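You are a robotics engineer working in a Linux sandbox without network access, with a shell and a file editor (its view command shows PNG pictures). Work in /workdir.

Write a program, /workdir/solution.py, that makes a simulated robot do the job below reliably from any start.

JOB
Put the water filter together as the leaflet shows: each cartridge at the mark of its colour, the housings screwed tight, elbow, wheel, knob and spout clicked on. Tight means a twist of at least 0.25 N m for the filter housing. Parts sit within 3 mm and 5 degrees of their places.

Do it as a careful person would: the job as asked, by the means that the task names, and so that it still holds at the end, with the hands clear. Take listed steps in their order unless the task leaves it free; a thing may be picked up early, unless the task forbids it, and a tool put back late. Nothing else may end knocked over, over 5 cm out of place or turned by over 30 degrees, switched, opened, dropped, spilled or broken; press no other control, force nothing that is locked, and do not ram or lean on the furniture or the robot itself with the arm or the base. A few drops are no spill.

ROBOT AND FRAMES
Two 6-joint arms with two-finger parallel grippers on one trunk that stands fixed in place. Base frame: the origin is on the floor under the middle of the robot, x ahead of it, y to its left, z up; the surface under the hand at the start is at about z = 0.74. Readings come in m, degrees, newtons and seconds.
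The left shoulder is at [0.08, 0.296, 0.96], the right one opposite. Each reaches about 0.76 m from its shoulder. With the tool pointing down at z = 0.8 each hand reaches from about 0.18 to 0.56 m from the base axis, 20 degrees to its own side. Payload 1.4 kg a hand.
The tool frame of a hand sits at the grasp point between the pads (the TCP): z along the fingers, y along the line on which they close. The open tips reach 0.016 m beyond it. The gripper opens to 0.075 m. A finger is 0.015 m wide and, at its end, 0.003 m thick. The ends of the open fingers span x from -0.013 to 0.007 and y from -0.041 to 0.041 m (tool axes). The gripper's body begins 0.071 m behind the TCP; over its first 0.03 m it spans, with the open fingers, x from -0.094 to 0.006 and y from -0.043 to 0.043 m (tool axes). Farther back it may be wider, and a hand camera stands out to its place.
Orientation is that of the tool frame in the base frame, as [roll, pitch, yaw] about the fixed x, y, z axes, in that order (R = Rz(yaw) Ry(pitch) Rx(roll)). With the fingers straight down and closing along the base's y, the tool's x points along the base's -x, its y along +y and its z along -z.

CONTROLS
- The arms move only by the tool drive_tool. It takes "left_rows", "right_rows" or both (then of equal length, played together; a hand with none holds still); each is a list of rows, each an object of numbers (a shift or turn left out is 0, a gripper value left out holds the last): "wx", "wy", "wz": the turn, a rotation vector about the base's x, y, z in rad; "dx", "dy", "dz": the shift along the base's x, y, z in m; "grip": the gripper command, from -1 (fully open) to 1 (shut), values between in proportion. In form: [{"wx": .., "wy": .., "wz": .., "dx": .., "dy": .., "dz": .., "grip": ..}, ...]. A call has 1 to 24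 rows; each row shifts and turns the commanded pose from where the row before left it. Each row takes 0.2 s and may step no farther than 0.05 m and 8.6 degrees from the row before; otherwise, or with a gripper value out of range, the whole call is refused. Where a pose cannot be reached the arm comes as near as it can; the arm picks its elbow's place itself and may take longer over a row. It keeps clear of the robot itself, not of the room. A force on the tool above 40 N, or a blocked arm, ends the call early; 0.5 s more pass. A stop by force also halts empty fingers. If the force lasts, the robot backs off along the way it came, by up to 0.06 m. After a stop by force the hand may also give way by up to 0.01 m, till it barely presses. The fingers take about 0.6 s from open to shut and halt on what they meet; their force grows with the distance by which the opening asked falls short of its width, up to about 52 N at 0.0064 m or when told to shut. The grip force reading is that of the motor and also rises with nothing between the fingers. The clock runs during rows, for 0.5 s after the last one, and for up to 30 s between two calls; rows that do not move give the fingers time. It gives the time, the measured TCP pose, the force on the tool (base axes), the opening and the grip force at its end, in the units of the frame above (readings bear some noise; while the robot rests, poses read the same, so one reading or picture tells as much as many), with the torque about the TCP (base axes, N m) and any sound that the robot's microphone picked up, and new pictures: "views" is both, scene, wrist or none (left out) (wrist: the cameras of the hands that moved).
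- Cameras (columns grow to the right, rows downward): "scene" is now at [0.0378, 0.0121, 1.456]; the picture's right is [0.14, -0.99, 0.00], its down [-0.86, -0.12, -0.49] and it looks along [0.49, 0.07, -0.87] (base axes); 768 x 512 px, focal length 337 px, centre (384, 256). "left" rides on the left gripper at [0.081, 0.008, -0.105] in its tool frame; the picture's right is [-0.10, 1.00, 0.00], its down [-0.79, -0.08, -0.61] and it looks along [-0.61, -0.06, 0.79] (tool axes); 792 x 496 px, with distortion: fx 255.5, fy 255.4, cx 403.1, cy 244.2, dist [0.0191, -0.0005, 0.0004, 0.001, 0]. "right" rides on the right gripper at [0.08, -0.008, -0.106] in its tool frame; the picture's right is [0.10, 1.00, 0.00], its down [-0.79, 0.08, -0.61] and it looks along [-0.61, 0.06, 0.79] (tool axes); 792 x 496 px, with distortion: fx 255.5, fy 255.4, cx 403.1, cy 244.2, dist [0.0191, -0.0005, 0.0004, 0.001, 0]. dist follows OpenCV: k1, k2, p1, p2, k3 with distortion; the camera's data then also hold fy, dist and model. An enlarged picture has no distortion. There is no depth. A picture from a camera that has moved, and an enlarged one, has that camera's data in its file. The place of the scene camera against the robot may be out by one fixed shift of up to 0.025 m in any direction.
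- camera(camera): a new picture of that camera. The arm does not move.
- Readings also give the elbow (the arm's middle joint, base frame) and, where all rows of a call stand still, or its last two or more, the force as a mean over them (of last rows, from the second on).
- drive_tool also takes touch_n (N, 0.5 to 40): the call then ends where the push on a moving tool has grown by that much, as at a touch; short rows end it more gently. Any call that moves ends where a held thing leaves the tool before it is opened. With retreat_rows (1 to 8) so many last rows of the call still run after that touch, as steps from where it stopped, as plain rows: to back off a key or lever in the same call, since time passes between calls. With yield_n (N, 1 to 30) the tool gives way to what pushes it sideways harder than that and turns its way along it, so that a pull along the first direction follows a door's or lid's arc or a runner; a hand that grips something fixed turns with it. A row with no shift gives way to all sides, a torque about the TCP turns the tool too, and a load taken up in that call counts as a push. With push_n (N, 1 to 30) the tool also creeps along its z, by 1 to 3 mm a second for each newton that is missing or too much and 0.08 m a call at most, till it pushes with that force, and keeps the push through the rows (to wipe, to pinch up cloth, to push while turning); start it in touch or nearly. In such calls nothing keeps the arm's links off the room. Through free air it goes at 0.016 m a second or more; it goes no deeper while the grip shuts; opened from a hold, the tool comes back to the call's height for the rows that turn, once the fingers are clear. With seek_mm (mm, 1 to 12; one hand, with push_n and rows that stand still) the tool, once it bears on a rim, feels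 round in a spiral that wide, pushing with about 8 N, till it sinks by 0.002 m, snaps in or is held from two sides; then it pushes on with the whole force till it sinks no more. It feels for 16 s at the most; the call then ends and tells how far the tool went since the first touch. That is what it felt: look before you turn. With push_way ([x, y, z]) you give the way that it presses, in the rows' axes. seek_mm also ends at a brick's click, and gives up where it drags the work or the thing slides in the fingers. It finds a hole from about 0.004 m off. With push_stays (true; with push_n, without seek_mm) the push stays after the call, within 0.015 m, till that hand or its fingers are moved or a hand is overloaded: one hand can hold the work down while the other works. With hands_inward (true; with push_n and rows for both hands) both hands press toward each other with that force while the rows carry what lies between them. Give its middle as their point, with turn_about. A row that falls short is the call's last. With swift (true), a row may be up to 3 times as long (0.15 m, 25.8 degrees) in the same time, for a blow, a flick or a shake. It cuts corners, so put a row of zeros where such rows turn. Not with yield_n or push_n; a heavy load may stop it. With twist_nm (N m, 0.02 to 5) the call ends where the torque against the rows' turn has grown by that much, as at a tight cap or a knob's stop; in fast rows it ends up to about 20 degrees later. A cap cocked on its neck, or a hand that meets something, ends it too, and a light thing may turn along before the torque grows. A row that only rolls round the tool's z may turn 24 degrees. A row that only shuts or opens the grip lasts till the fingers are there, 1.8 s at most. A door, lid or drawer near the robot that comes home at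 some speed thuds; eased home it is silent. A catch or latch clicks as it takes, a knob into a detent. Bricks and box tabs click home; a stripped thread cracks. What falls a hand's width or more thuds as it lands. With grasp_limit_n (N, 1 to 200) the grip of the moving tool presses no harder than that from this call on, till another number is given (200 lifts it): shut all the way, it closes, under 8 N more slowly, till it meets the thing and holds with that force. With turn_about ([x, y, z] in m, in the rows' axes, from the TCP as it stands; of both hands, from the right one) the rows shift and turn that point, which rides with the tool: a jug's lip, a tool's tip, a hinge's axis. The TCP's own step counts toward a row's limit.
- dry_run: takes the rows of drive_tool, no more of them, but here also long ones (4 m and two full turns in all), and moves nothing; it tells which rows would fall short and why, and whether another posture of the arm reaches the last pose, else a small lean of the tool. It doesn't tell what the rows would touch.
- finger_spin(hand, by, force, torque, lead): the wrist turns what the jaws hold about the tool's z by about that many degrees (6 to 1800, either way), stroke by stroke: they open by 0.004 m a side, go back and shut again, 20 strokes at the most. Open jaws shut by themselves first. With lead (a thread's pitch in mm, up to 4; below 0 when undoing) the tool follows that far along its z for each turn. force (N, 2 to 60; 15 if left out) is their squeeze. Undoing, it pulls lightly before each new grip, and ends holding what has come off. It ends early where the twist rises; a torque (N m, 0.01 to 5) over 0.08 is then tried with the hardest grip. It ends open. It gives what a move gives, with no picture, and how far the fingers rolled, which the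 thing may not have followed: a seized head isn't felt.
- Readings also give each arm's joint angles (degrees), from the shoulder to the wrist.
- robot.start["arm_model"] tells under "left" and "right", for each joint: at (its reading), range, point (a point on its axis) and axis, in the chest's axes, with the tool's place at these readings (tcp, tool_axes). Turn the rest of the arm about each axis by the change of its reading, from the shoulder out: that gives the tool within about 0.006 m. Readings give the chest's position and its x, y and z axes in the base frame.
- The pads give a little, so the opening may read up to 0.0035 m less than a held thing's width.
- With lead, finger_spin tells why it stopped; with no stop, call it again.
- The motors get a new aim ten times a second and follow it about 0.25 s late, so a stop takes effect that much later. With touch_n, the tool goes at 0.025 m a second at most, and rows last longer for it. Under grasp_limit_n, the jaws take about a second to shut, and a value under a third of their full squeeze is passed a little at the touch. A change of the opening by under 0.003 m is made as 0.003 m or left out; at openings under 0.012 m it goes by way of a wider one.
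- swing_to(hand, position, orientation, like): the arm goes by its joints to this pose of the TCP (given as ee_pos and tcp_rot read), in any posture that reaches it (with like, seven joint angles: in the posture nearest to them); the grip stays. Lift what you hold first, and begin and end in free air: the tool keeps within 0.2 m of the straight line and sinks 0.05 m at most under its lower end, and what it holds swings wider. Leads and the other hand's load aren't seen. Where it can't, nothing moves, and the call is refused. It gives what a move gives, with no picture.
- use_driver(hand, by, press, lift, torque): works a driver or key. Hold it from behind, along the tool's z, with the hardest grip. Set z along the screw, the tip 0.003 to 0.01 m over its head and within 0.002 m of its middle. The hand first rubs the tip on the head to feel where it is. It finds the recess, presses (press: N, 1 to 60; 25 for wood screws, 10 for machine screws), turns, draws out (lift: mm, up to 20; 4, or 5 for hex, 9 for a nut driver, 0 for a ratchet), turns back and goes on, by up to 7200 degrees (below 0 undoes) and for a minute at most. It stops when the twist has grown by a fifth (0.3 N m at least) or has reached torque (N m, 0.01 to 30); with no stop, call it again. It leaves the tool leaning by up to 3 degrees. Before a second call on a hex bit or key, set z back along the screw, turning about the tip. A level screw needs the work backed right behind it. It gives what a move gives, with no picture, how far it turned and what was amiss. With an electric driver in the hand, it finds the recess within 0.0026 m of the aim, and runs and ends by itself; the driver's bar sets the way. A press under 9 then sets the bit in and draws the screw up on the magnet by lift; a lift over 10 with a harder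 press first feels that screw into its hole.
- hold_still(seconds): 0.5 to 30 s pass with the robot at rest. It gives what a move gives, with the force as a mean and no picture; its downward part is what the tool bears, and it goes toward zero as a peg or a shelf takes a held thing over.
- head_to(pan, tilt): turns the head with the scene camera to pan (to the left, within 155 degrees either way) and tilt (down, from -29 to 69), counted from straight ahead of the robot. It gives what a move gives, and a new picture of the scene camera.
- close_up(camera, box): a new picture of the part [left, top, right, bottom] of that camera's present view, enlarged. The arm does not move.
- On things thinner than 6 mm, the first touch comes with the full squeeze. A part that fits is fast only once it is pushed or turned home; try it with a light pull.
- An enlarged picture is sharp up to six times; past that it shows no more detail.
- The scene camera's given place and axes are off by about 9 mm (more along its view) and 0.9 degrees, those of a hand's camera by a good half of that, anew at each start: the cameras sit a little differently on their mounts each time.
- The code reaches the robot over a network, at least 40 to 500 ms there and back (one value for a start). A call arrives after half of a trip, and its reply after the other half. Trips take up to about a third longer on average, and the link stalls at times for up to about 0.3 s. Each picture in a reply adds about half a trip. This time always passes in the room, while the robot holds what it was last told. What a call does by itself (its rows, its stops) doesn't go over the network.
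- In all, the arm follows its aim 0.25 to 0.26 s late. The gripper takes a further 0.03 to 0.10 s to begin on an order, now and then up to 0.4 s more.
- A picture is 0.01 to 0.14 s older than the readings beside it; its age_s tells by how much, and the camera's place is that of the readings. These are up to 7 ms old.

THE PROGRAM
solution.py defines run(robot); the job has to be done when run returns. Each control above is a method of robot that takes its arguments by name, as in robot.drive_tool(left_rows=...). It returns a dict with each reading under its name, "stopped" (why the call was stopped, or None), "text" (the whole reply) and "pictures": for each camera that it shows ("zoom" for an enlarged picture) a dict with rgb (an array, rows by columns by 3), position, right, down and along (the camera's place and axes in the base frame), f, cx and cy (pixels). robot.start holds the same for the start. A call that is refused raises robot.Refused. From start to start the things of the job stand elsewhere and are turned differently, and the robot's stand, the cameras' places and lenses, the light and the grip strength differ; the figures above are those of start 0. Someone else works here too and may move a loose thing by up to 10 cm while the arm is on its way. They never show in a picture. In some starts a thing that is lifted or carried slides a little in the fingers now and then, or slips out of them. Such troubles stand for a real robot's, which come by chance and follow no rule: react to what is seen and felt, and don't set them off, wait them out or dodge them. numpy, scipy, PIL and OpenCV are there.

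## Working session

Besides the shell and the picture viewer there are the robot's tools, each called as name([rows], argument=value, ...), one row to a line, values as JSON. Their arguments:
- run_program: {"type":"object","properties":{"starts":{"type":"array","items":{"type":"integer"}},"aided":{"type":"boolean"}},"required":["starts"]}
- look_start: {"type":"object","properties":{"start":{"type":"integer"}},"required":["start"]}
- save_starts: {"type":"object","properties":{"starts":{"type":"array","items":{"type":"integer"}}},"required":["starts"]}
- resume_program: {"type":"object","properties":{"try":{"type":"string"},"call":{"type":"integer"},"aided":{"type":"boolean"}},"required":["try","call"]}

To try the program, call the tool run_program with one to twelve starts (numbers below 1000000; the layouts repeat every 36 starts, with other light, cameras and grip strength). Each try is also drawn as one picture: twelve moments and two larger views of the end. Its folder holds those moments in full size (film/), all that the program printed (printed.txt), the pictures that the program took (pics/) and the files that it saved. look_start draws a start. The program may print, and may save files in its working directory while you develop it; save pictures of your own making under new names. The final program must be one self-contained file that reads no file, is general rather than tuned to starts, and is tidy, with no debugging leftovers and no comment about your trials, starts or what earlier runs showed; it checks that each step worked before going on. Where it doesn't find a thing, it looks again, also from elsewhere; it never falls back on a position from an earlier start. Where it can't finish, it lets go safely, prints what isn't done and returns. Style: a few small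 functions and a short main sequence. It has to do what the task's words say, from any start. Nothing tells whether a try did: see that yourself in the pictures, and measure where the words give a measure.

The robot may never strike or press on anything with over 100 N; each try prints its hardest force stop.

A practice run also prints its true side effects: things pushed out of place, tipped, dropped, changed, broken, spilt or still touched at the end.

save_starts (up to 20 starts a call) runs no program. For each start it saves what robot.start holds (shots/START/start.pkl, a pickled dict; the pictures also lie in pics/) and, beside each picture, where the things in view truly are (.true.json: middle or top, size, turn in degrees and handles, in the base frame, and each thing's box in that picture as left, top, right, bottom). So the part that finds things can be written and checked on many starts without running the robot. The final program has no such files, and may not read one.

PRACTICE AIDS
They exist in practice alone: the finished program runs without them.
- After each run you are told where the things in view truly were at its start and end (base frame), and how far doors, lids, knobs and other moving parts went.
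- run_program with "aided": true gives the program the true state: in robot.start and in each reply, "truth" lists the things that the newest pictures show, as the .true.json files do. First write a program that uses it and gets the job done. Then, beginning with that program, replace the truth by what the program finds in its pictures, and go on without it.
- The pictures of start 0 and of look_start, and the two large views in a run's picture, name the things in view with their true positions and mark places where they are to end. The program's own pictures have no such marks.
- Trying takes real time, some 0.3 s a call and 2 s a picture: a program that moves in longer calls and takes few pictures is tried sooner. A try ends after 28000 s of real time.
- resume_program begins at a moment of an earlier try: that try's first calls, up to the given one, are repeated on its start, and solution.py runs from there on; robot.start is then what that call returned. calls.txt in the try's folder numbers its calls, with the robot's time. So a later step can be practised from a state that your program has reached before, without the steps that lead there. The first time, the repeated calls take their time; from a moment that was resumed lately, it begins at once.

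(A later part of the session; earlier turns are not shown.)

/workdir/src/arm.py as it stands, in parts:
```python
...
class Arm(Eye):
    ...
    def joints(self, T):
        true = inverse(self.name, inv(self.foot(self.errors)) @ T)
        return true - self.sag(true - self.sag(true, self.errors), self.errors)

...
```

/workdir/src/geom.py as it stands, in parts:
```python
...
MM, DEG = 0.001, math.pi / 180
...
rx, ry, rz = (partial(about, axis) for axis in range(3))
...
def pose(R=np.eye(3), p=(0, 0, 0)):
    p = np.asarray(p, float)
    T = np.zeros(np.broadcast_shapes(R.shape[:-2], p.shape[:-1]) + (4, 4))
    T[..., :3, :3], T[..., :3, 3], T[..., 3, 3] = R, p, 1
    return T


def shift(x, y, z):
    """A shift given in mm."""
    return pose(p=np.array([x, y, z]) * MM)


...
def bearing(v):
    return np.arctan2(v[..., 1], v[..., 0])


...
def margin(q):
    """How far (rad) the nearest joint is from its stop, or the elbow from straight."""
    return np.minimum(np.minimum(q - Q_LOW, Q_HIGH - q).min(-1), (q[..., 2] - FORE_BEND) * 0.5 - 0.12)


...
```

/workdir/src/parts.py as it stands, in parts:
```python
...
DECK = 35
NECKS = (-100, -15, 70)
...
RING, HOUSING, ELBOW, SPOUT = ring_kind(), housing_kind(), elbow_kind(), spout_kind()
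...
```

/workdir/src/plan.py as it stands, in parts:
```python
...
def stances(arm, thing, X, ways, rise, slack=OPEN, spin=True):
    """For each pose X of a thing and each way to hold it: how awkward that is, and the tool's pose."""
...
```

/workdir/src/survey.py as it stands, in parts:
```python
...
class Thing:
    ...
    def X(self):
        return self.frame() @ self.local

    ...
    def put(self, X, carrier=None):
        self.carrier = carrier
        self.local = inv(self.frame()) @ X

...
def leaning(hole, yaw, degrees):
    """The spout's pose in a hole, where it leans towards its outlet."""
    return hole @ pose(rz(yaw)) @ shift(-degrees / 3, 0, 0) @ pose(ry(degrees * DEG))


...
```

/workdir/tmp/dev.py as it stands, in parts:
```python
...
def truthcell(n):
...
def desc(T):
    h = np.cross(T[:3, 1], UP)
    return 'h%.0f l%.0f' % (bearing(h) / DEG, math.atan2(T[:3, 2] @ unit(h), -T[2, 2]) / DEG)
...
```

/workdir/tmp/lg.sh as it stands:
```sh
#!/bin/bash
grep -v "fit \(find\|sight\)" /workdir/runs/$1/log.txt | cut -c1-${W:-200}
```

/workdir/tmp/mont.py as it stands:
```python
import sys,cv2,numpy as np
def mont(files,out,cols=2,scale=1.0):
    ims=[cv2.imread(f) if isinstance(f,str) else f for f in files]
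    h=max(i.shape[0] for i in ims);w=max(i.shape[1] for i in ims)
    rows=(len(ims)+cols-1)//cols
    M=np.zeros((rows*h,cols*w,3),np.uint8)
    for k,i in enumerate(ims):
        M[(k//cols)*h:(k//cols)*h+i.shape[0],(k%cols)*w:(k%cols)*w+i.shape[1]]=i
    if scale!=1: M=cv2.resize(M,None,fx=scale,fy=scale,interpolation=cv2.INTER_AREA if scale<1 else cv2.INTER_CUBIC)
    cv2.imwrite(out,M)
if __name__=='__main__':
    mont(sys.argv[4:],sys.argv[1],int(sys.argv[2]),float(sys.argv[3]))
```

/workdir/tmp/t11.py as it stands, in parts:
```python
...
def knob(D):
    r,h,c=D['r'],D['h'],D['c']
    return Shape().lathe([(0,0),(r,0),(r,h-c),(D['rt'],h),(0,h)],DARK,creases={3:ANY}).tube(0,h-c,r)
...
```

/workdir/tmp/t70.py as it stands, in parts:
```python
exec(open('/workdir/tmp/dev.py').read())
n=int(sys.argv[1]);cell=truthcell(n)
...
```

```bash
cd /workdir; cat src/vision.py
```

```text
# ---------------------------------------------------------------- shapes

# An edge's cue is the mix of log colours that is higher on the thing's side of it; ANY takes every contrast.
ANY, LIGHT, DARK, RED, GREEN, BLUE, YELLOW = range(7)
CUES = np.array([[0, 0, 0], [0.6, 0.3, 0.1], [-0.33, -0.34, -0.33], [1, -1, 0], [-0.6, 1.2, -0.6],
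                 [-1, 0, 0.7], [1, 0, -1]], np.float32)


class Tube:
    """A solid or hollow cylinder along the z of its frame, sized in mm."""

    def __init__(self, z0, z1, outer, inner=0.0, at=np.eye(4)):
        self.back, (self.z0, self.z1, self.outer, self.inner) = inv(at), np.array([z0, z1, outer, inner]) * MM
        heights = np.linspace(self.z0, self.z1, 2 + int((z1 - z0) / 20))
        rim = rz(circle(12 if outer > 5 else 4))[..., 0] * self.outer
        self.corners = apply(at, np.vstack([rim + z * UP for z in heights]))

    def hides(self, points, eye):
        p = apply(self.back, points)
        d = apply(self.back, eye) - p
        dz = np.where(np.abs(d[:, 2]) < 1e-9, 1e-9, d[:, 2])
        t = np.sort([(self.z0 + 0.3 * MM - p[:, 2]) / dz, (self.z1 - 0.3 * MM - p[:, 2]) / dz], axis=0).clip(0, 1)
        a, b, c = (d[:, :2] ** 2).sum(1) + 1e-12, (p[:, :2] * d[:, :2]).sum(1), (p[:, :2] ** 2).sum(1)

        def within(r):
            root = np.sqrt(np.maximum(b * b - a * (c - r * r), 0))
            return np.maximum(np.minimum((root - b) / a, t[1]) - np.maximum((-root - b) / a, t[0]), 0)

        hollow = within(self.inner + 0.3 * MM) if self.inner else 0
        return within(self.outer - 0.3 * MM) - hollow > 1e-5

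    def distance(self, points):
        p = apply(self.back, points)
        r = np.hypot(p[:, 0], p[:, 1])
        a = np.maximum(r - self.outer, (self.inner or -1) - r)
        b = np.maximum(self.z0 - p[:, 2], p[:, 2] - self.z1)
        return np.hypot(np.maximum(a, 0), np.maximum(b, 0)) + np.minimum(np.maximum(a, b), 0)


class Block:
    """The convex hull of some points given in mm."""

    def __init__(self, corners):
        self.corners = np.array(corners, float) * MM
        self.planes = np.unique(ConvexHull(self.corners).equations.round(6), axis=0)

    def hides(self, points, eye):
        start = points @ self.planes[:, :3].T + self.planes[:, 3]
        rate = self.planes[:, :3] @ eye + self.planes[:, 3] - start
        t = -start / np.where(np.abs(rate) < 1e-12, 1e-12, rate)
        return np.where(rate < 0, t, 0).max(1) + 1e-4 < np.where(rate >= 0, t, 1).min(1).clip(max=1)

    def distance(self, points):
        return (points @ self.planes[:, :3].T + self.planes[:, 3]).max(1)


def lattice(xs, ys, zs):
    return np.stack(np.meshgrid(xs, ys, zs), -1).reshape(-1, 3)


def box(xs, ys, zs):
    return Block(lattice(xs, ys, zs))


class Shape:
    """The edges that a thing shows, and the solids that hide other edges or stand in a hand's way."""

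    def __init__(self, *solids):
        self.rims, self.walls, self.lines, self.solids = [], [], [], list(solids)

    def lathe(self, profile, cue, at=np.eye(4), creases=(), skip=()):
        """A turned surface. Its profile (radius, height in mm) runs upwards on the outside."""
        p = np.array(profile, float) * MM
        normals = unit(np.diff(p, axis=0)[:, ::-1] * [1, -1])
        for i, n in enumerate(normals):
            if n[0] > 0.5 and norm(p[i + 1] - p[i]) > 2.5 * MM:
                self.walls.append((at, p[i], p[i + 1], n, cue))
            if i and i not in skip:
                self.rims.append((at, p[i], normals[i - 1], n, cue, dict(creases).get(i)))
        return self

    def band(self, radius, height, side, cue):
        """A change of colour round a cylinder; the cue's colour lies above it (side 1) or below (-1)."""
        self.rims.append((np.eye(4), np.array([radius, height]) * MM, np.array([1, side * 1e-3]), np.array([1.0, 0]), None, cue))
        return self

    def line(self, a, b, out, cue, faces=None, rounding=0.0):
        """A straight edge; with two face normals it shows only as an outline."""
        self.lines.append((np.array(a) * MM, np.array(b) * MM, unit(out), cue, faces, rounding * MM))
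        return self

    def frame(self, middle, half, inset, cue, side=None, rounding=0.0):
        """The sides of a level rectangle; with side 1 or -1 they are the top or bottom edges of a slab."""
        for out in rz(circle(4))[..., 0]:
            way = np.cross(UP, out)
            at, way = middle + out * (np.abs(out[:2]) @ half), way * (np.abs(way[:2]) @ half - inset)
            self.line(at - way, at + way, out + UP * (side or 0), cue, side and (out, UP * side), rounding)
        return self

    def corners(self):
        return np.vstack([solid.corners for solid in self.solids])

    def edges(self, eye, pitch):
        """Points about `pitch` (rad) apart on the edges seen from the eye: place, tangent, outward, cue."""
        found = [np.zeros((0, 10))]

        def add(at, p, tangent, out, cue):
            rows = np.empty((len(p), 10))
            rows[:, :3], rows[:, 9] = apply(at, p), cue
            rows[:, 3:6], rows[:, 6:9] = tangent @ at[:3, :3].T, out @ at[:3, :3].T
            found.append(rows)

        def spread(a, b, e):
            n = int(min(60, max(2, norm(unit(a - e) - unit(b - e)) / pitch)))
            return a + (b - a) * ((np.arange(n) + 0.7) / (n + 0.4))[:, None]

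        for at, (r, z), n0, n1, cue, crease in self.rims:
            e = apply(inv(at), eye)
            radial = rz(circle(int(min(90, max(10, 5.5 * r / norm(e - z * UP) / pitch)))))[..., 0]
            p, tangent = radial * r + z * UP, radial[:, [1, 0, 2]] * [-1, 1, 0]
            sight = unit(e - p)
            f0, f1 = [(sight * radial).sum(1) * n[0] + sight[:, 2] * n[1] for n in (n0, n1)]
            if cue is not None and n0[0] * n1[1] - n0[1] * n1[0] > 0:
                k = f0 * f1 < 0
                add(at, p[k], tangent[k], radial[k] * (n0 + n1)[0] + UP * (n0 + n1)[1], cue)
            if crease is not None:
                k = np.minimum(f0, f1) > 0.1
                add(at, p[k], tangent[k], radial[k] * (n1 - n0)[0] + UP * (n1 - n0)[1], crease)
        for at, (r0, z0), (r1, z1), n, cue in self.walls:
            e = apply(inv(at), eye)
            c = (n[0] * r0 - n[1] * (e[2] - z0)) / (n[0] * math.hypot(e[0], e[1]) + 1e-9)
            for t in (bearing(e) + math.acos(c), bearing(e) - math.acos(c)) if abs(c) < 1 else ():
                radial = np.array([math.cos(t), math.sin(t), 0])
                a, b = radial * r0 + z0 * UP, radial * r1 + z1 * UP
                add(at, spread(a, b, e), unit(b - a), radial, cue)
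        for a, b, out, cue, faces, rounding in self.lines:
            if faces is None or (faces[0] @ (eye - a)) * (faces[1] @ (eye - a)) < 0:
                n = unit(np.cross(b - a, eye - a)) if rounding else out
                add(np.eye(4), spread(a, b, eye) + n * np.sign(n @ out) * rounding, unit(b - a), out, cue)
        return np.vstack(found)


def hidden(bodies, points, eye):
    """Which points the bodies, a shape and its pose each, hide from the eye."""
    mask = np.zeros(len(points), bool)
    for shape, T in bodies:
        back = inv(T)
        p, e = apply(back, points), apply(back, eye)
        for solid in shape.solids:
            mask |= solid.hides(p, e)
    return mask


def gaps(bodies, points, reach=0.11):
    """The distance of each point from the nearest body, up to the reach."""
    flat = points.reshape(-1, 3)
    gap = np.full(len(flat), reach)
    for shape, T in bodies:
        corners = apply(T, shape.corners())
        near = np.flatnonzero(((flat > corners.min(0) - reach) & (flat < corners.max(0) + reach)).all(1))
        if len(near):
            p = apply(inv(T), flat[near])
            gap[near] = np.min([gap[near]] + [solid.distance(p) for solid in shape.solids], 0)
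    return gap.reshape(points.shape[:-1])


# ---------------------------------------------------------------- fitting shapes to pictures


def camera_pose(picture):
    R = np.array([picture["right"], picture["down"], picture["along"]]).T
    return pose(Rotation.from_matrix(R).as_matrix(), picture["position"])


class Lens:
    """A camera at a pose."""

    def __init__(self, picture, T):
        self.T, self.eye = T, T[:3, 3]
        self.f = np.array([picture["f"], picture.get("fy", picture["f"])])
        self.centre = np.array([picture["cx"], picture["cy"]]) - 0.5
        self.dist = picture.get("dist", [0] * 4)[:4]
        self.size = np.array(picture["rgb"].shape[1::-1])

    def pixels(self, points):
        p = (np.asarray(points) - self.eye) @ self.T[:3, :3]
        x, y = np.moveaxis(p[..., :2] / np.maximum(p[..., 2:], 1e-4), -1, 0).clip(-3, 3)
        k1, k2, p1, p2 = self.dist
        r = x * x + y * y
        k = 1 + k1 * r + k2 * r * r
        return np.stack([x * k + 2 * p1 * x * y + p2 * (r + 2 * x * x),
                         y * k + p1 * (r + 2 * y * y) + 2 * p2 * x * y], -1) * self.f + self.centre

    def shows(self, points, border=4):
        uv = self.pixels(points)
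        return ((uv > border) & (uv < self.size - 1 - border)).all(-1)


class View(Lens):
    """A picture, and the bodies that hid things when it was taken."""

    def __init__(self, picture, T, screens=()):
        super().__init__(picture, T)
        self.picture, self.rgb, self.screens = picture, picture["rgb"], list(screens)
        self.log = np.log(cv2.GaussianBlur(self.rgb.astype(np.float32), (0, 0), 0.9) + 12)

    def behind(self, bodies):
        view = copy.copy(self)
        view.screens = self.screens + bodies
        return view


def sample(image, uv):
    uv = np.asarray(uv, np.float32)
    return cv2.remap(image, uv[..., 0], uv[..., 1], cv2.INTER_LINEAR, borderMode=cv2.BORDER_REPLICATE)


class Trace:
    """The visible edge points of a shape in a view, and how they move when the shape does."""

    def __init__(self, view, shape, X, pivot, gap=6):
        e = shape.edges(apply(inv(X), view.eye), gap / view.f[0])
        p = apply(X, e[:, :3])
        keep = view.shows(p)
        keep[keep] = ~hidden([(shape, X)] + view.screens, p[keep], view.eye)
        e, p = e[keep], p[keep]
        self.view, self.points, self.cue, self.uv = view, p, e[:, 9].astype(int), view.pixels(p)
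        slope = np.stack([view.pixels(p + d) - self.uv for d in np.eye(3) * 1e-5], -1) / 1e-5
        along, out = [np.einsum("nij,nj->ni", slope, e[:, k:k + 3] @ X[:3, :3].T) for k in (3, 6)]
        normal = unit(along[:, ::-1] * [1, -1])
        self.normal = normal * np.where((normal * out).sum(1) < 0, -1, 1)[:, None]
        self.motion = np.concatenate([slope, np.cross((p - pivot)[:, None], slope)], -1)
        self.J = np.einsum("ni,nij->nj", self.normal, self.motion)

    def match(self, reach):
        """For each point the offset (px) of the best edge along its normal, and how clear that edge is."""
        n = len(self.uv)
        if n == 0:
            return np.zeros(0), np.zeros(0)
        s = np.arange(-math.ceil(reach) - 2, math.ceil(reach) + 2.1, 0.5)
        line = self.uv[:, None] + self.normal[:, None] * s[:, None]
        aside = self.normal[:, None, ::-1] * [1, -1]
        colours = sum(sample(self.view.log, line + aside * k) for k in (-1.5, 0, 1.5)) / 3
        step, s = colours[:, :-4] - colours[:, 4:], s[2:-2]
        strength = np.where(self.cue[:, None] == ANY, norm(step) * 0.6, np.einsum("nsc,nc->ns", step, CUES[self.cue]))
        a, b, c = strength[:, :-2], strength[:, 1:-1], strength[:, 2:]
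        clear = np.where((b >= a) & (b > c), np.maximum(b, 0) ** 2 / (b * b + 0.06 ** 2), 0)
        rank = clear * np.maximum(b, 0) ** 0.3 * np.exp(-(s[1:-1] / reach) ** 2)
        best = np.arange(n), rank.argmax(1)
        a, b, c = a[best], b[best], c[best]
        return s[1:-1][best[1]] + (0.25 * (a - c) / np.minimum(a - 2 * b + c, -1e-9)).clip(-0.5, 0.5), clear[best]


def edge_maps(view, kinds, low, high, scale):
    """For each (cue, direction in eighths of a turn) how clear such an edge is at each place of a shrunk crop."""
    crop = cv2.resize(view.log[low[1]:high[1], low[0]:high[0]], None, fx=scale, fy=scale, interpolation=cv2.INTER_AREA)
    gx, gy = [cv2.Sobel(crop, cv2.CV_32F, *d, scale=0.25) for d in ((1, 0), (0, 1))]
    maps = []
    for cue, k in kinds:
        c, s = math.cos(k * math.pi / 4), math.sin(k * math.pi / 4)
        if cue == ANY:
            across, along = [norm(g) * np.float32(0.6) for g in (gx * c + gy * s, gy * c - gx * s)]
        else:
            x, y = gx @ CUES[cue], gy @ CUES[cue]
            across, along = x * c + y * s, np.abs(y * c - x * s)
        g = np.maximum(across - along * 0.8, 0) ** 2
        maps.append(g / (g + 0.06 ** 2))
    return maps


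def search(trace, spread):
    """The step, within about three times the spread, that lays the trace best on edges, and how well it does."""
    rng = np.random.default_rng(0)
    pick = rng.permutation(len(trace.uv))[:220]
    uv, motion = trace.uv[pick], trace.motion[pick] @ spread
    sway = np.median(np.sqrt((motion ** 2).sum((1, 2))))
    scale = min(1.0, max(7 / sway, 70 / np.ptp(uv, axis=0).max().clip(1)))
    low = np.maximum(uv.min(0) - 3 * sway - 8, 0).astype(int)
    high = np.minimum(uv.max(0) + 3 * sway + 8, trace.view.size).astype(int)
    way = np.round(bearing(-trace.normal[pick]) * 4 / math.pi).astype(int) % 8
    kinds, which = np.unique(np.c_[trace.cue[pick], way], axis=0, return_inverse=True)
    maps = edge_maps(trace.view, kinds, low, high, scale)
    uv, motion = (uv - low + 0.5) * scale, (motion * scale).reshape(-1, 6)
    tries, noise = rng.normal(size=(2500, 6)) * 1.2, 0.45
    for width in (7, 5, 3, 3, 1):
        disc = cv2.getStructuringElement(cv2.MORPH_ELLIPSE, (width, width))
        soft = np.array([cv2.GaussianBlur(cv2.dilate(m, disc), (0, 0), 0.3 * width + 0.5) for m in maps])
        at = (uv + (tries @ motion.T).reshape(len(tries), -1, 2)).astype(np.int32)
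        score = soft[which.ravel(), at[..., 1].clip(0, soft.shape[1] - 1), at[..., 0].clip(0, soft.shape[2] - 1)].mean(1)
        best = tries[np.argsort(0.004 * (tries ** 2).sum(1) - score)[:40]]
        tries = np.vstack([best, best.repeat(30, 0) + rng.normal(size=(1200, 6)) * noise])
        noise *= 0.55
    return spread @ best[0], score.max()


def doubt(shifts, turns, axes=np.eye(3)):
    """A spread of poses: so many mm along, and degrees about, the given axes."""
    return np.kron(np.eye(2), axes) * np.r_[np.broadcast_to(shifts, 3) * MM, np.broadcast_to(turns, 3) * DEG]


class Fit:
    """The pose X of a shape that lays its edges on those in the views, near the guess within the spread.

    Its share is the part of the edge points that found an edge in the first view.
    """

    def __init__(self, shape, guess, views, pivot, spread, rough=True):
        self.X, self.pivot, self.share, self.count = guess, pivot, 0.0, 0
        self.covariance = spread @ spread.T
        prior = np.diag([0.0] * 6 + [1 / (0.1 * MM) ** 2])
        prior[:6, :6] = inv(self.covariance)
        X, step = guess, np.zeros(7)
        for reach in (8, 5, 3, 2, 2):
            traces = [Trace(view, shape, X, pivot) for view in views]
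            if len(traces[0].uv) < 12:
                return
            if reach == 8 and rough:
                X = nudged(X, search(traces[0], spread)[0], pivot)
                continue
            offset, clear = np.concatenate([t.match(reach) for t in traces], axis=1)
            # The seventh unknown is by how much all edges lie further out than drawn.
            J = np.vstack([np.c_[t.J, t.view.f[0] / norm(t.points - t.view.eye)] for t in traces])
            away, step[:6] = np.r_[step_between(guess, X, pivot), 0], 0
            for tolerance in (0.6 * reach, 0.4 * reach, 0.3 * reach):
                weight = 0.3 * clear / (1 + ((offset - J @ step) / tolerance) ** 2) ** 2
                covariance = inv(J.T @ (J * weight[:, None]) + prior)
                step = covariance @ (J.T @ (weight * offset) - prior @ away)
            X = nudged(X, step[:6], pivot)
        self.X, self.covariance, self.count = X, covariance[:6, :6], len(traces[0].uv)
        met = (np.abs(offset - J @ step) < np.hypot(1.3, 0.35 * MM * J[:, 6])) & (clear > 0.3)
        self.share = float(met[:self.count].mean())
```

```bash
cd /workdir; for s in 257 269 273 277 261 279 284 266 275; do echo == $s; W=260 tmp/lg.sh 031_start$s | sed -n '/STEP 12/,$p' | grep -E "take|bring|SETB|sight_spout|swivel|press grip|heard|relaxed off"; tail -1 runs/031_start$s/printed.txt; done
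```

```text
== 257
[231 112s] take spout right h-35 l60 [ 0.  0. 54.]
[242 264s] bring True h-1 l60 [ 0.64 -0.17  0.77]
[246 266s] bring True h-1 l63 [ 0.64 -0.17  0.77]
[281 307s] sight_spout was 74.9 best 74.9 [(0.74, 134, 75.2), (0.83, 134, 74.3), (0.84, 140, 75.0), (0.77, 162, 74.4)] TRUE {'elbow': 40.0, 'spout': 74.0}
[281 307s] swivel 74.68416672811955 right h44 l45 [ 80.   0. 119.] -74.68416672811955
[306 366s] sight_spout was 0.0 best 4.0 [(0.75, 142, 4.9), (0.68, 98, 4.0), (0.79, 92, 3.1), (0.73, 164, 5.0)] TRUE {'elbow': 40.0, 'spout': 4.0}
[306 366s] SETBACK Setback('no hand gets at the spout') ['persist', 'mount', 'plug', 'take_again', 'best_hold']
[337 402s] sight_spout was 4.5 best 2.5 [(0.78, 80, 6.2), (0.64, 105, 2.4), (0.82, 144, 2.1), (0.78, 166, 4.1)] TRUE {'elbow': 40.0, 'spout': 4.0}
[337 402s] SETBACK Setback('no hand gets at the spout') ['persist', 'mount', 'plug', 'take_again', 'best_hold']
[369 439s] sight_spout was 4.9 best 4.9 [(0.76, 141, 5.1), (0.78, 149, 3.9), (0.87, 158, 6.0), (0.73, 166, 5.1)] TRUE {'elbow': 40.0, 'spout': 4.0}
[369 439s] SETBACK Setback('no hand gets at the spout') ['persist', 'mount', 'plug', 'take_again', 'best_hold']
[399 472s] sight_spout was 5.1 best 7.1 [(0.59, 17, 7.1), (0.79, 143, 4.5), (0.86, 112, 5.2), (0.78, 166, 5.2)] TRUE {'elbow': 40.0, 'spout': 4.0}
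[399 472s] SETBACK Setback('no hand gets at the spout') ['persist', 'mount', 'plug', 'take_again', 'best_hold']
[429 503s] sight_spout was 5.2 best 5.2 [(0.7, 43, 4.5), (0.82, 138, 4.7), (0.83, 121, 5.1), (0.82, 164, 4.8)] TRUE {'elbow': 40.0, 'spout': 4.0}
[429 503s] SETBACK Setback('no hand gets at the spout') ['persist', 'mount', 'plug', 'take_again', 'best_hold']
[459 536s] sight_spout was 4.8 best 4.8 [(0.0, 0, 4.8), (0.78, 136, 4.7), (0.81, 81, 3.5), (0.75, 166, 5.0)] TRUE {'elbow': 40.0, 'spout': 4.0}
[459 536s] SETBACK Setback('no hand gets at the spout') ['persist', 'mount', 'plug', 'take_again', 'best_hold']
[491 572s] sight_spout was 4.8 best 4.8 [(0.69, 127, 4.9), (0.79, 154, 3.6), (0.87, 67, 5.7), (0.89, 165, 4.7)] TRUE {'elbow': 40.0, 'spout': 4.0}
[491 572s] SETBACK Setback('no hand gets at the spout') ['persist', 'mount', 'plug', 'take_again', 'best_hold']
False False TRUE {'elbow': 40.0, 'spout': 4.0} setbacks 14
== 269
[231 114s] take spout right h-35 l57 [ 0.  0. 54.]
[242 262s] bring True h9 l60 [ 0.68 -0.16  0.77]
[279 301s] sight_spout was 150.0 best 146.0 [(0.82, 90, 147.0), (0.79, 110, 146.0), (0.74, 117, 147.1), (0.83, 119, 146.8)] TRUE {'elbow': -171.0, 'spout': 148.0}
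[279 301s] swivel 146.91154033157048 right h51 l60 [ 0.  0. 54.] -58.76461613262819
[302 353s] sight_spout was 88.1 best 88.1 [(0.74, 146, 88.3), (0.74, 128, 88.1), (0.81, 129, 88.5), (0.83, 161, 87.2)] TRUE {'elbow': -171.0, 'spout': 88.0}
[302 353s] swivel 88.21138913939498 right h52 l75 [ 80.   0. 119.] -88.21138913939498
[326 411s] sight_spout was -0.0 best 6.0 [(0.95, 59, 6.0), (0.65, 135, 5.6), (0.87, 153, 5.5), (0.77, 155, 6.3)] TRUE {'elbow': -171.0, 'spout': 6.0}
[326 411s] SETBACK Setback('no hand gets at the spout') ['persist', 'mount', 'plug', 'take_again', 'best_hold']
[357 448s] sight_spout was 5.8 best 5.8 [(0.79, 24, 5.8), (0.82, 146, 5.3), (0.7, 148, 6.7), (0.78, 156, 6.2)] TRUE {'elbow': -171.0, 'spout': 6.0}
[357 448s] SETBACK Setback('no hand gets at the spout') ['persist', 'mount', 'plug', 'take_again', 'best_hold']
[387 479s] sight_spout was 6.0 best 6.0 [(0.0, 0, 6.0), (0.8, 123, 5.8), (0.79, 75, 6.0), (0.79, 155, 6.2)] TRUE {'elbow': -171.0, 'spout': 6.0}
[387 479s] SETBACK Setback('no hand gets at the spout') ['persist', 'mount', 'plug', 'take_again', 'best_hold']
[418 510s] sight_spout was 6.0 best 6.0 [(0.85, 111, 6.9), (0.77, 132, 5.7), (0.9, 99, 6.2), (0.83, 156, 6.1)] TRUE {'elbow': -171.0, 'spout': 6.0}
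[418 510s] SETBACK Setback('no hand gets at the spout') ['persist', 'mount', 'plug', 'take_again', 'best_hold']
[448 544s] sight_spout was 6.1 best 6.1 [(0.0, 0, 6.1), (0.81, 136, 5.9), (0.75, 118, 6.3), (0.81, 155, 6.2)] TRUE {'elbow': -171.0, 'spout': 6.0}
[448 544s] SETBACK Setback('no hand gets at the spout') ['persist', 'mount', 'plug', 'take_again', 'best_hold']
[479 576s] sight_spout was 6.2 best 6.2 [(0.76, 125, 5.9), (0.72, 156, 5.7), (0.77, 104, 5.9), (0.76, 155, 6.3)] TRUE {'elbow': -171.0, 'spout': 6.0}
[479 576s] SETBACK Setback('no hand gets at the spout') ['persist', 'mount', 'plug', 'take_again', 'best_hold']
[510 612s] sight_spout was 5.9 best 5.9 [(0.81, 113, 6.8), (0.78, 96, 5.7), (0.65, 81, 5.6), (0.7, 155, 6.4)] TRUE {'elbow': -171.0, 'spout': 6.0}
[510 612s] SETBACK Setback('no hand gets at the spout') ['persist', 'mount', 'plug', 'take_again', 'best_hold']
False False TRUE {'elbow': -171.0, 'spout': 6.0} setbacks 14
== 273
[231 150s] take spout left h-46 l58 [ 0.  0. 54.]
[242 402s] bring True h-18 l60 [0.56 0.   0.77]
[283 471s] sight_spout was 105.0 best 83.0 [(0.76, 140, 83.4), (0.79, 154, 83.9), (0.91, 55, 84.4), (0.9, 160, 84.0)] TRUE {'elbow': 35.0, 'spout': 84.0}
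[283 471s] swivel 83.9758596980576 left h6 l75 [ 80.   0. 119.] -83.9758596980576
[308 540s] sight_spout was -0.0 best 4.0 [(0.59, 63, 4.0), (0.81, 125, 3.6), (0.86, 84, 3.4), (0.83, 126, 2.7)] TRUE {'elbow': 35.0, 'spout': 2.0}
[308 540s] press grip right h-90 l-30 [ 0.  0. 54.]
[320 569s] taken again 1.7136599618132433 TRUE {'elbow': 35.0, 'spout': 2.0}
[328 581s]   !! drive_tool None {'heard': 'snap'}
[330 585s] relaxed off [ 0.74 -0.26 -0.36] tilt [-1.15 -0.3  -0.44] F [ 6.  -0.8  0.5] M [-0.12  0.1  -0.03] w 16.6
False True TRUE {'elbow': 35.0, 'spout': -2.0} setbacks 7
== 277
[232 122s] SETBACK Setback('the spout is out of reach') ['persist', 'mount', 'plug', 'fetch', 'take', 'take']
[251 122s] SETBACK Setback('the spout is out of reach') ['persist', 'mount', 'plug', 'fetch', 'take', 'take']
[270 122s] SETBACK Setback('the spout is out of reach') ['persist', 'mount', 'plug', 'fetch', 'take', 'take']
[289 122s] SETBACK Setback('the spout is out of reach') ['persist', 'mount', 'plug', 'fetch', 'take', 'take']
[308 122s] SETBACK Setback('the spout is out of reach') ['persist', 'mount', 'plug', 'fetch', 'take', 'take']
[327 122s] SETBACK Setback('the spout is out of reach') ['persist', 'mount', 'plug', 'fetch', 'take', 'take']
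[346 122s] SETBACK Setback('the spout is out of reach') ['persist', 'mount', 'plug', 'fetch', 'take', 'take']
False False TRUE {'elbow': -133.0, 'spout': 71.0} setbacks 14
== 261
[252 335s] SETBACK Setback('the spout is out of reach') ['persist', 'mount', 'plug', 'fetch', 'take', 'take']
[270 335s] SETBACK Setback('the spout is out of reach') ['persist', 'mount', 'plug', 'fetch', 'take', 'take']
[288 335s] SETBACK Setback('the spout is out of reach') ['persist', 'mount', 'plug', 'fetch', 'take', 'take']
[306 335s] SETBACK Setback('the spout is out of reach') ['persist', 'mount', 'plug', 'fetch', 'take', 'take']
[324 335s] SETBACK Setback('the spout is out of reach') ['persist', 'mount', 'plug', 'fetch', 'take', 'take']
[342 335s] SETBACK Setback('the spout is out of reach') ['persist', 'mount', 'plug', 'fetch', 'take', 'take']
[360 335s] SETBACK Setback('the spout is out of reach') ['persist', 'mount', 'plug', 'fetch', 'take', 'take']
True False TRUE {'elbow': 0.0, 'spout': -43.0} setbacks 7
== 279
[163 234s] take spout right h-7 l71 [ 0.  0. 88.]
[177 268s] bring True h52 l72 [0.48 0.28 0.78]
[213 339s] sight_spout was -30.0 best -30.0 [(0.62, 26, -30.0), (0.63, 90, -30.3), (0.58, 88, -30.3), (0.79, 131, -30.8)] TRUE {'elbow': -1.0, 'spout': -32.0}
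[213 339s] swivel -30.297497044933433 left h-23 l60 [ 0.  0. 54.] 30.297497044933433
[238 398s] sight_spout was -0.0 best -2.0 [(0.69, 26, -1.9), (0.81, 104, -1.5), (0.76, 143, -2.1), (0.84, 122, -1.7)] TRUE {'elbow': -1.0, 'spout': -2.0}
[238 398s] press grip left h5 l58 [ 0.  0. 54.]
[251 426s] taken again -2.547645267367584 TRUE {'elbow': -1.0, 'spout': -2.0}
[266 446s]   !! drive_tool None {'heard': 'snap'}
[268 450s] relaxed off [-0.78 -6.47 -0.32] tilt [-1.3  -0.22  0.43] F [-1.6 -0.4 -0.3] M [ 0.07 -0.11  0.04] w 16.3
True True TRUE {'elbow': -1.0, 'spout': 0.0} setbacks 0
== 284
[276 420s] take spout right h8 l60 [ 0.  0. 54.]
[289 450s] bring False h-120 l-32 [ 0.49 -0.41  0.75]
[311 480s] take spout right h-120 l-7 [ 0.  0. 88.]
[324 499s] bring True h40 l85 [0.61 0.23 0.78]
[365 577s] sight_spout was -45.0 best -53.0 [(0.87, 60, -53.0), (0.64, 69, -53.4), (0.84, 148, -52.9), (0.87, 143, -52.4)] TRUE {'elbow': -2.0, 'spout': -51.0}
[365 577s] swivel -52.9615341191895 left h-29 l60 [ 0.  0. 54.] 52.9615341191895
[388 634s] sight_spout was 0.0 best -2.0 [(0.0, 0, -2.0), (0.73, 111, -3.2), (0.6, 113, -3.0), (0.82, 127, -2.6)] TRUE {'elbow': -2.0, 'spout': -2.0}
[388 634s] press grip left h-8 l58 [ 0.  0. 54.]
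[400 659s] taken again -5.561267651606492 TRUE {'elbow': -2.0, 'spout': 2.0}
[413 681s]   !! drive_tool None {'heard': 'snap'}
[415 685s] relaxed off [ 0.91 -1.35  3.81] tilt [ 1.62 -1.38 -0.26] F [-3.8 -0.1  3.2] M [0.17 0.28 0.24] w 16.7
True True TRUE {'elbow': -2.0, 'spout': 5.0} setbacks 0
== 266
[231 140s] take spout right h15 l73 [ 0.  0. 88.]
[243 357s] bring True h-20 l72 [ 0.57 -0.11  0.77]
[280 410s] sight_spout was 60.0 best 56.0 [(0.82, 22, 56.0), (0.78, 129, 56.1), (0.81, 110, 55.9), (0.88, 150, 55.5)] TRUE {'elbow': 79.0, 'spout': 56.0}
[280 410s] swivel 55.9480457742726 right h51 l60 [ 80.   0. 119.] -55.9480457742726
[306 474s] sight_spout was -0.0 best -0.0 [(0.67, 70, 0.6), (0.71, 126, -0.6), (0.84, 138, -0.9), (0.81, 121, 1.0)] TRUE {'elbow': 79.0, 'spout': 1.0}
[306 474s] press grip right h-95 l-30 [ 0.  0. 54.]
[317 500s] taken again 0.5044009478425153 TRUE {'elbow': 79.0, 'spout': 1.0}
[324 510s]   !! drive_tool None {'heard': 'snap'}
[326 513s] relaxed off [ 1.92  0.1  -1.12] tilt [-0.38 -0.46 -0.63] F [ 6.5 -1.2  1.9] M [-0.09  0.31  0.07] w 16.8
False True TRUE {'elbow': 79.0, 'spout': 0.0} setbacks 7
== 275
[232 125s] take spout right h32 l74 [ 0.  0. 88.]
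[243 336s] bring True h-9 l72 [ 0.53 -0.12  0.77]
[279 385s] sight_spout was 45.0 best 41.0 [(0.86, 21, 41.0), (0.75, 143, 41.4), (0.9, 109, 41.3), (0.89, 141, 41.3)] TRUE {'elbow': 39.0, 'spout': 41.0}
[279 385s] swivel 41.31978870668093 right h47 l45 [ 80.   0. 119.] -41.31978870668093
[303 443s] sight_spout was 0.0 best 0.0 [(0.82, 84, -0.0), (0.81, 144, 0.3), (0.83, 139, -0.8), (0.85, 128, -0.5)] TRUE {'elbow': 39.0, 'spout': 0.0}
[303 443s] press grip right h-85 l-30 [ 0.  0. 54.]
[317 469s] taken again 1.3920593633766292 TRUE {'elbow': 39.0, 'spout': 0.0}
[324 478s]   !! drive_tool None {'heard': 'snap'}
[326 481s] relaxed off [-0.25  0.79 -0.54] tilt [ 0.32 -0.18  0.05] F [-2.4 -0.2  1.3] M [-0.05  0.21  0.08] w 16.7
False True TRUE {'elbow': 39.0, 'spout': 1.0} setbacks 7
```

```bash
cd /workdir; cat > tmp/t71.py <<'E'
exec(open('/workdir/tmp/dev.py').read())
for n in map(int,sys.argv[1:]):
    cell=truthcell(n)
    for h,x in zip(cell.housings,NECKS): h.put(cell.base.X@shift(x,0,DECK+4),cell.base)
    for t in cell.rings+cell.cartridges: t.local=None
    cell.knob.put(cell.base.X@shift(160,-28,DECK),cell.base)
    th=cell.spout;seat=shift(160,30,DECK)@pose(rz(-math.pi/2));W=SPOUT.grips
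    print(n,(cell.base.X@seat)[:3,3],bearing(cell.base.X[:3,0])/DEG)
    for yaw in (-10,-5,0,5,10):
        th.put(cell.base.X@leaning(seat,yaw*DEG,2),cell.base);o=[]
        for arm in cell.arms:
            c,T=stances(arm,th,th.X[None],W,0)
            o+=[(c[0,i],'%s %s @%.0f p%.0f m%.2f'%(arm.name[0],desc(T[0,i]),W[i].at[2]/MM,W[i].pad[2]/MM,margin(arm.joints(T[0,i])))) for i in range(len(W)) if c[0,i]<99]
        print('  ',yaw,len(o),['%.1f %s'%x for x in sorted(o)[:4]])
E
python tmp/t71.py 5 17 21 25 9 32 27
```

```text
5 [ 0.66 -0.15  0.77] -75.0
   -10 3 ['3.0 r h65 l73 @88 p3 m0.38', '3.4 r h50 l86 @88 p3 m0.56', '8.4 r h50 l76 @54 p3 m0.53']
   -5 3 ['2.9 r h55 l86 @88 p3 m0.53', '3.1 r h70 l73 @88 p3 m0.31', '8.5 r h55 l76 @54 p3 m0.49']
   0 3 ['3.2 r h60 l86 @88 p3 m0.49', '3.6 r h75 l73 @88 p3 m0.20', '8.5 r h60 l76 @54 p3 m0.45']
   5 0 []
   10 0 []
17 [ 0.68 -0.16  0.77] -81.0
   -10 3 ['2.9 r h59 l73 @88 p3 m0.35', '3.4 r h44 l86 @88 p3 m0.53', '8.4 r h44 l76 @54 p3 m0.49']
   -5 2 ['3.1 r h64 l73 @88 p3 m0.29', '8.5 r h49 l76 @54 p3 m0.46']
   0 1 ['3.3 r h69 l73 @88 p3 m0.19']
   5 0 []
   10 0 []
21 [ 0.56 -0.    0.77] -94.0
   -10 11 ['2.3 r h91 l59 @54 p3 m0.27', '2.4 r h61 l73 @88 p3 m0.65', '2.5 r h76 l72 @88 p3 m0.55', '2.5 r h46 l73 @88 p3 m0.71']
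   -5 8 ['2.4 r h66 l73 @88 p3 m0.62', '2.6 r h51 l73 @88 p3 m0.69', '2.6 r h81 l72 @88 p3 m0.50', '2.7 r h81 l72 @88 p10 m0.51']
   0 5 ['2.5 r h71 l73 @88 p3 m0.59', '2.6 r h56 l73 @88 p3 m0.67', '2.7 r h86 l72 @88 p3 m0.44', '2.8 r h86 l72 @88 p10 m0.45']
   5 6 ['2.5 r h91 l68 @54 p10 m0.34', '2.6 r h76 l73 @88 p3 m0.55', '2.7 r h61 l73 @88 p3 m0.65', '2.7 r h91 l72 @88 p3 m0.36']
   10 9 ['2.3 r h96 l68 @54 p10 m0.23', '2.7 r h81 l73 @88 p3 m0.50', '2.7 r h96 l75 @54 p10 m0.28', '2.7 r h66 l73 @88 p3 m0.63']
25 [ 0.57 -0.02  0.77] -83.0
   -10 10 ['2.2 r h-93 l-30 @54 p3 m0.08', '2.5 r h72 l73 @88 p3 m0.59', '2.6 r h57 l73 @88 p3 m0.68', '2.7 r h57 l76 @54 p3 m0.68']
   -5 7 ['2.6 r h77 l73 @88 p3 m0.55', '2.7 r h62 l73 @88 p3 m0.66', '2.9 r h47 l86 @88 p3 m0.33', '3.0 r h92 l72 @88 p3 m0.34']
   0 4 ['2.7 r h82 l73 @88 p3 m0.48', '2.8 r h67 l73 @88 p3 m0.63', '2.9 r h52 l86 @88 p3 m0.35', '8.3 r h52 l76 @54 p3 m0.62']
   5 5 ['2.2 r h-93 l-31 @54 p3 m0.08', '2.8 r h72 l73 @88 p3 m0.59', '2.8 r h87 l73 @88 p3 m0.40', '3.0 r h57 l86 @88 p3 m0.39']
   10 2 ['2.9 r h77 l73 @88 p3 m0.55', '3.0 r h92 l73 @88 p3 m0.34']
9 [0.57 0.28 0.77] 74.0
   -10 40 ['0.4 l h-11 l58 @54 p3 m0.82', '0.4 l h4 l58 @54 p3 m0.82', '0.5 l h-26 l58 @54 p3 m0.78', '0.6 l h19 l59 @54 p3 m0.79']
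   -5 41 ['0.3 l h-6 l58 @54 p3 m0.82', '0.4 l h9 l58 @54 p3 m0.81', '0.5 l h-21 l58 @54 p3 m0.80', '0.6 l h-36 l58 @54 p3 m0.74']
   0 40 ['0.3 l h-1 l58 @54 p3 m0.82', '0.4 l h-16 l58 @54 p3 m0.81', '0.5 l h14 l58 @54 p3 m0.80', '0.6 l h-31 l58 @54 p3 m0.76']
   5 40 ['0.4 l h4 l58 @54 p3 m0.82', '0.4 l h-11 l58 @54 p3 m0.82', '0.5 l h-26 l58 @54 p3 m0.78', '0.5 l h19 l58 @54 p3 m0.79']
   10 41 ['0.3 l h-6 l58 @54 p3 m0.82', '0.4 l h9 l58 @54 p3 m0.81', '0.5 l h-21 l58 @54 p3 m0.80', '0.6 l h24 l58 @54 p3 m0.77']
32 [0.61 0.22 0.77] 84.0
   -10 37 ['0.4 l h-16 l58 @54 p3 m0.70', '0.4 l h-1 l58 @54 p3 m0.70', '0.5 l h-31 l58 @54 p3 m0.66', '0.6 l h14 l58 @54 p3 m0.66']
   -5 44 ['0.3 l h-11 l58 @54 p3 m0.70', '0.4 l h4 l58 @54 p3 m0.69', '0.5 l h-26 l58 @54 p3 m0.68', '0.6 l h19 l58 @54 p3 m0.64']
   0 38 ['0.3 l h-6 l58 @54 p3 m0.70', '0.4 l h-21 l58 @54 p3 m0.69', '0.5 l h9 l58 @54 p3 m0.68', '0.6 l h-36 l58 @54 p3 m0.64']
   5 37 ['0.4 l h-1 l58 @54 p3 m0.70', '0.4 l h-16 l58 @54 p3 m0.70', '0.5 l h14 l58 @54 p3 m0.66', '0.6 l h-31 l58 @54 p3 m0.66']
   10 44 ['0.3 l h-11 l58 @54 p3 m0.70', '0.4 l h4 l58 @54 p3 m0.69', '0.5 l h-26 l58 @54 p3 m0.68', '0.6 l h19 l58 @54 p3 m0.64']
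27 [0.51 0.28 0.77] 97.0
   -10 54 ['0.3 l h-3 l58 @54 p3 m0.67', '0.5 l h-18 l58 @54 p3 m0.70', '0.5 l h12 l58 @54 p3 m0.70', '0.6 l h-33 l58 @54 p3 m0.80']
   -5 55 ['0.4 l h2 l58 @54 p3 m0.67', '0.4 l h-13 l58 @54 p3 m0.68', '0.5 l h17 l58 @54 p3 m0.73', '0.6 l h-28 l58 @54 p3 m0.76']
   0 52 ['0.4 l h-8 l58 @54 p3 m0.67', '0.4 l h7 l58 @54 p3 m0.68', '0.6 l h22 l58 @54 p3 m0.76', '0.6 l h-23 l58 @54 p3 m0.73']
   5 53 ['0.3 l h-3 l58 @54 p3 m0.67', '0.5 l h12 l58 @54 p3 m0.70', '0.5 l h-18 l58 @54 p3 m0.70', '0.6 l h27 l58 @54 p3 m0.80']
   10 54 ['0.4 l h2 l58 @54 p3 m0.67', '0.5 l h-13 l58 @54 p3 m0.68', '0.5 l h17 l58 @54 p3 m0.72', '0.6 l h32 l58 @54 p3 m0.85']
```

```bash
cd /workdir; sed -n 70,140p tmp/dev.py
```

```text
            lie=k.lies[1];assert lie[2,1]<-.9;R=rz(yaw+math.pi)
        elif t['tilt']>45:
            lie=k.lies[1];R=rz(yaw-bearing(lie[:3,2]))
        else: lie=k.lies[0];R=rz(yaw)
        x.local=pose(R,c*[1,1,0]+UP*(TABLE+(0.014 if k is RING else 0)))@lie
    if cell.block.local is None and cell.spout.local is not None: cell.block.local=pose(p=cell.spout.X[:3,3]*[1,1,0]+UP*TABLE)
    if cell.leaflet.local is None: cell.leaflet.local=pose(rz(-math.pi/2),cell.base.X[:3,3]+[0.17,0,0])
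    cell.outline=ConvexHull([(0.21,0.74),(0.21,-0.57),(0.93,0.74),(0.93,-0.57)]).equations
    return cell

def loadcell(run,name='cell.pkl'):
    cell=fakecell(int(run.split('start')[1])%36);th,ar,cell.outline=pickle.load(open(f'/workdir/runs/{run}/{name}','rb'))
    for t,(_,X) in zip(cell.things,th): t.local=X
    for a,x in zip(cell.arms,ar): a.errors,a.q,a.width,a.mount=x;a.aim=a.q
    return cell
def desc(T):
    h = np.cross(T[:3, 1], UP)
    return 'h%.0f l%.0f' % (bearing(h) / DEG, math.atan2(T[:3, 2] @ unit(h), -T[2, 2]) / DEG)
import re
def runpics(run):
    """call number -> picture file"""
    L=pickle.load(open(f'/workdir/runs/{run}/log.pkl','rb'))
    calls=[i+1 for i,l in enumerate(L) if l and l[0] in('camera','close_up','head_to')]
    files=sorted(glob.glob(f'/workdir/runs/{run}/pics/*.png'),key=lambda f:int(os.path.basename(f).split('_')[0]))
    files=[f for f in files if not os.path.basename(f).startswith('000')]
    assert len(files)==len(calls),(len(files),len(calls))
    return L,dict(zip(calls,files))
def runview(cell,L,P,n):
    """view of call n with calibrated pose"""
    name,k,r=L[n-1];cam=k['camera'];p=loadpic(P[n])
    last=next(l[2] for l in L[:n][::-1] if l and l[0]=='drive_tool')
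    for a in cell.arms:a.note(last)
    eye=cell.head if cam=='scene' else cell.arms[cam=='right']
    return eye,View(p,camera_pose(p)@cell.head.mount if cam=='scene' else eye.camera(),eye.screens())
def ckcell(run,i):
    st=pickle.load(open(f'/workdir/runs/{run}/ck%02d.pkl'%i,'rb'));cell=fakecell(int(run.split('start')[1])%36)
    cell.outline=st['outline'];cell.head.mount=st['head'][0]
    for a,x in zip(cell.arms,st['arms']): a.errors,a.sightings,a.aim,a.mount=x[:4];a.q=a.aim;a.picture={**x[4],'rgb':np.zeros(x[4]['rgb'],np.uint8)}
    for t,(l,o) in zip(cell.things,st['things']): t.local,t.carrier=l,cell.base if o else None
    return cell
```

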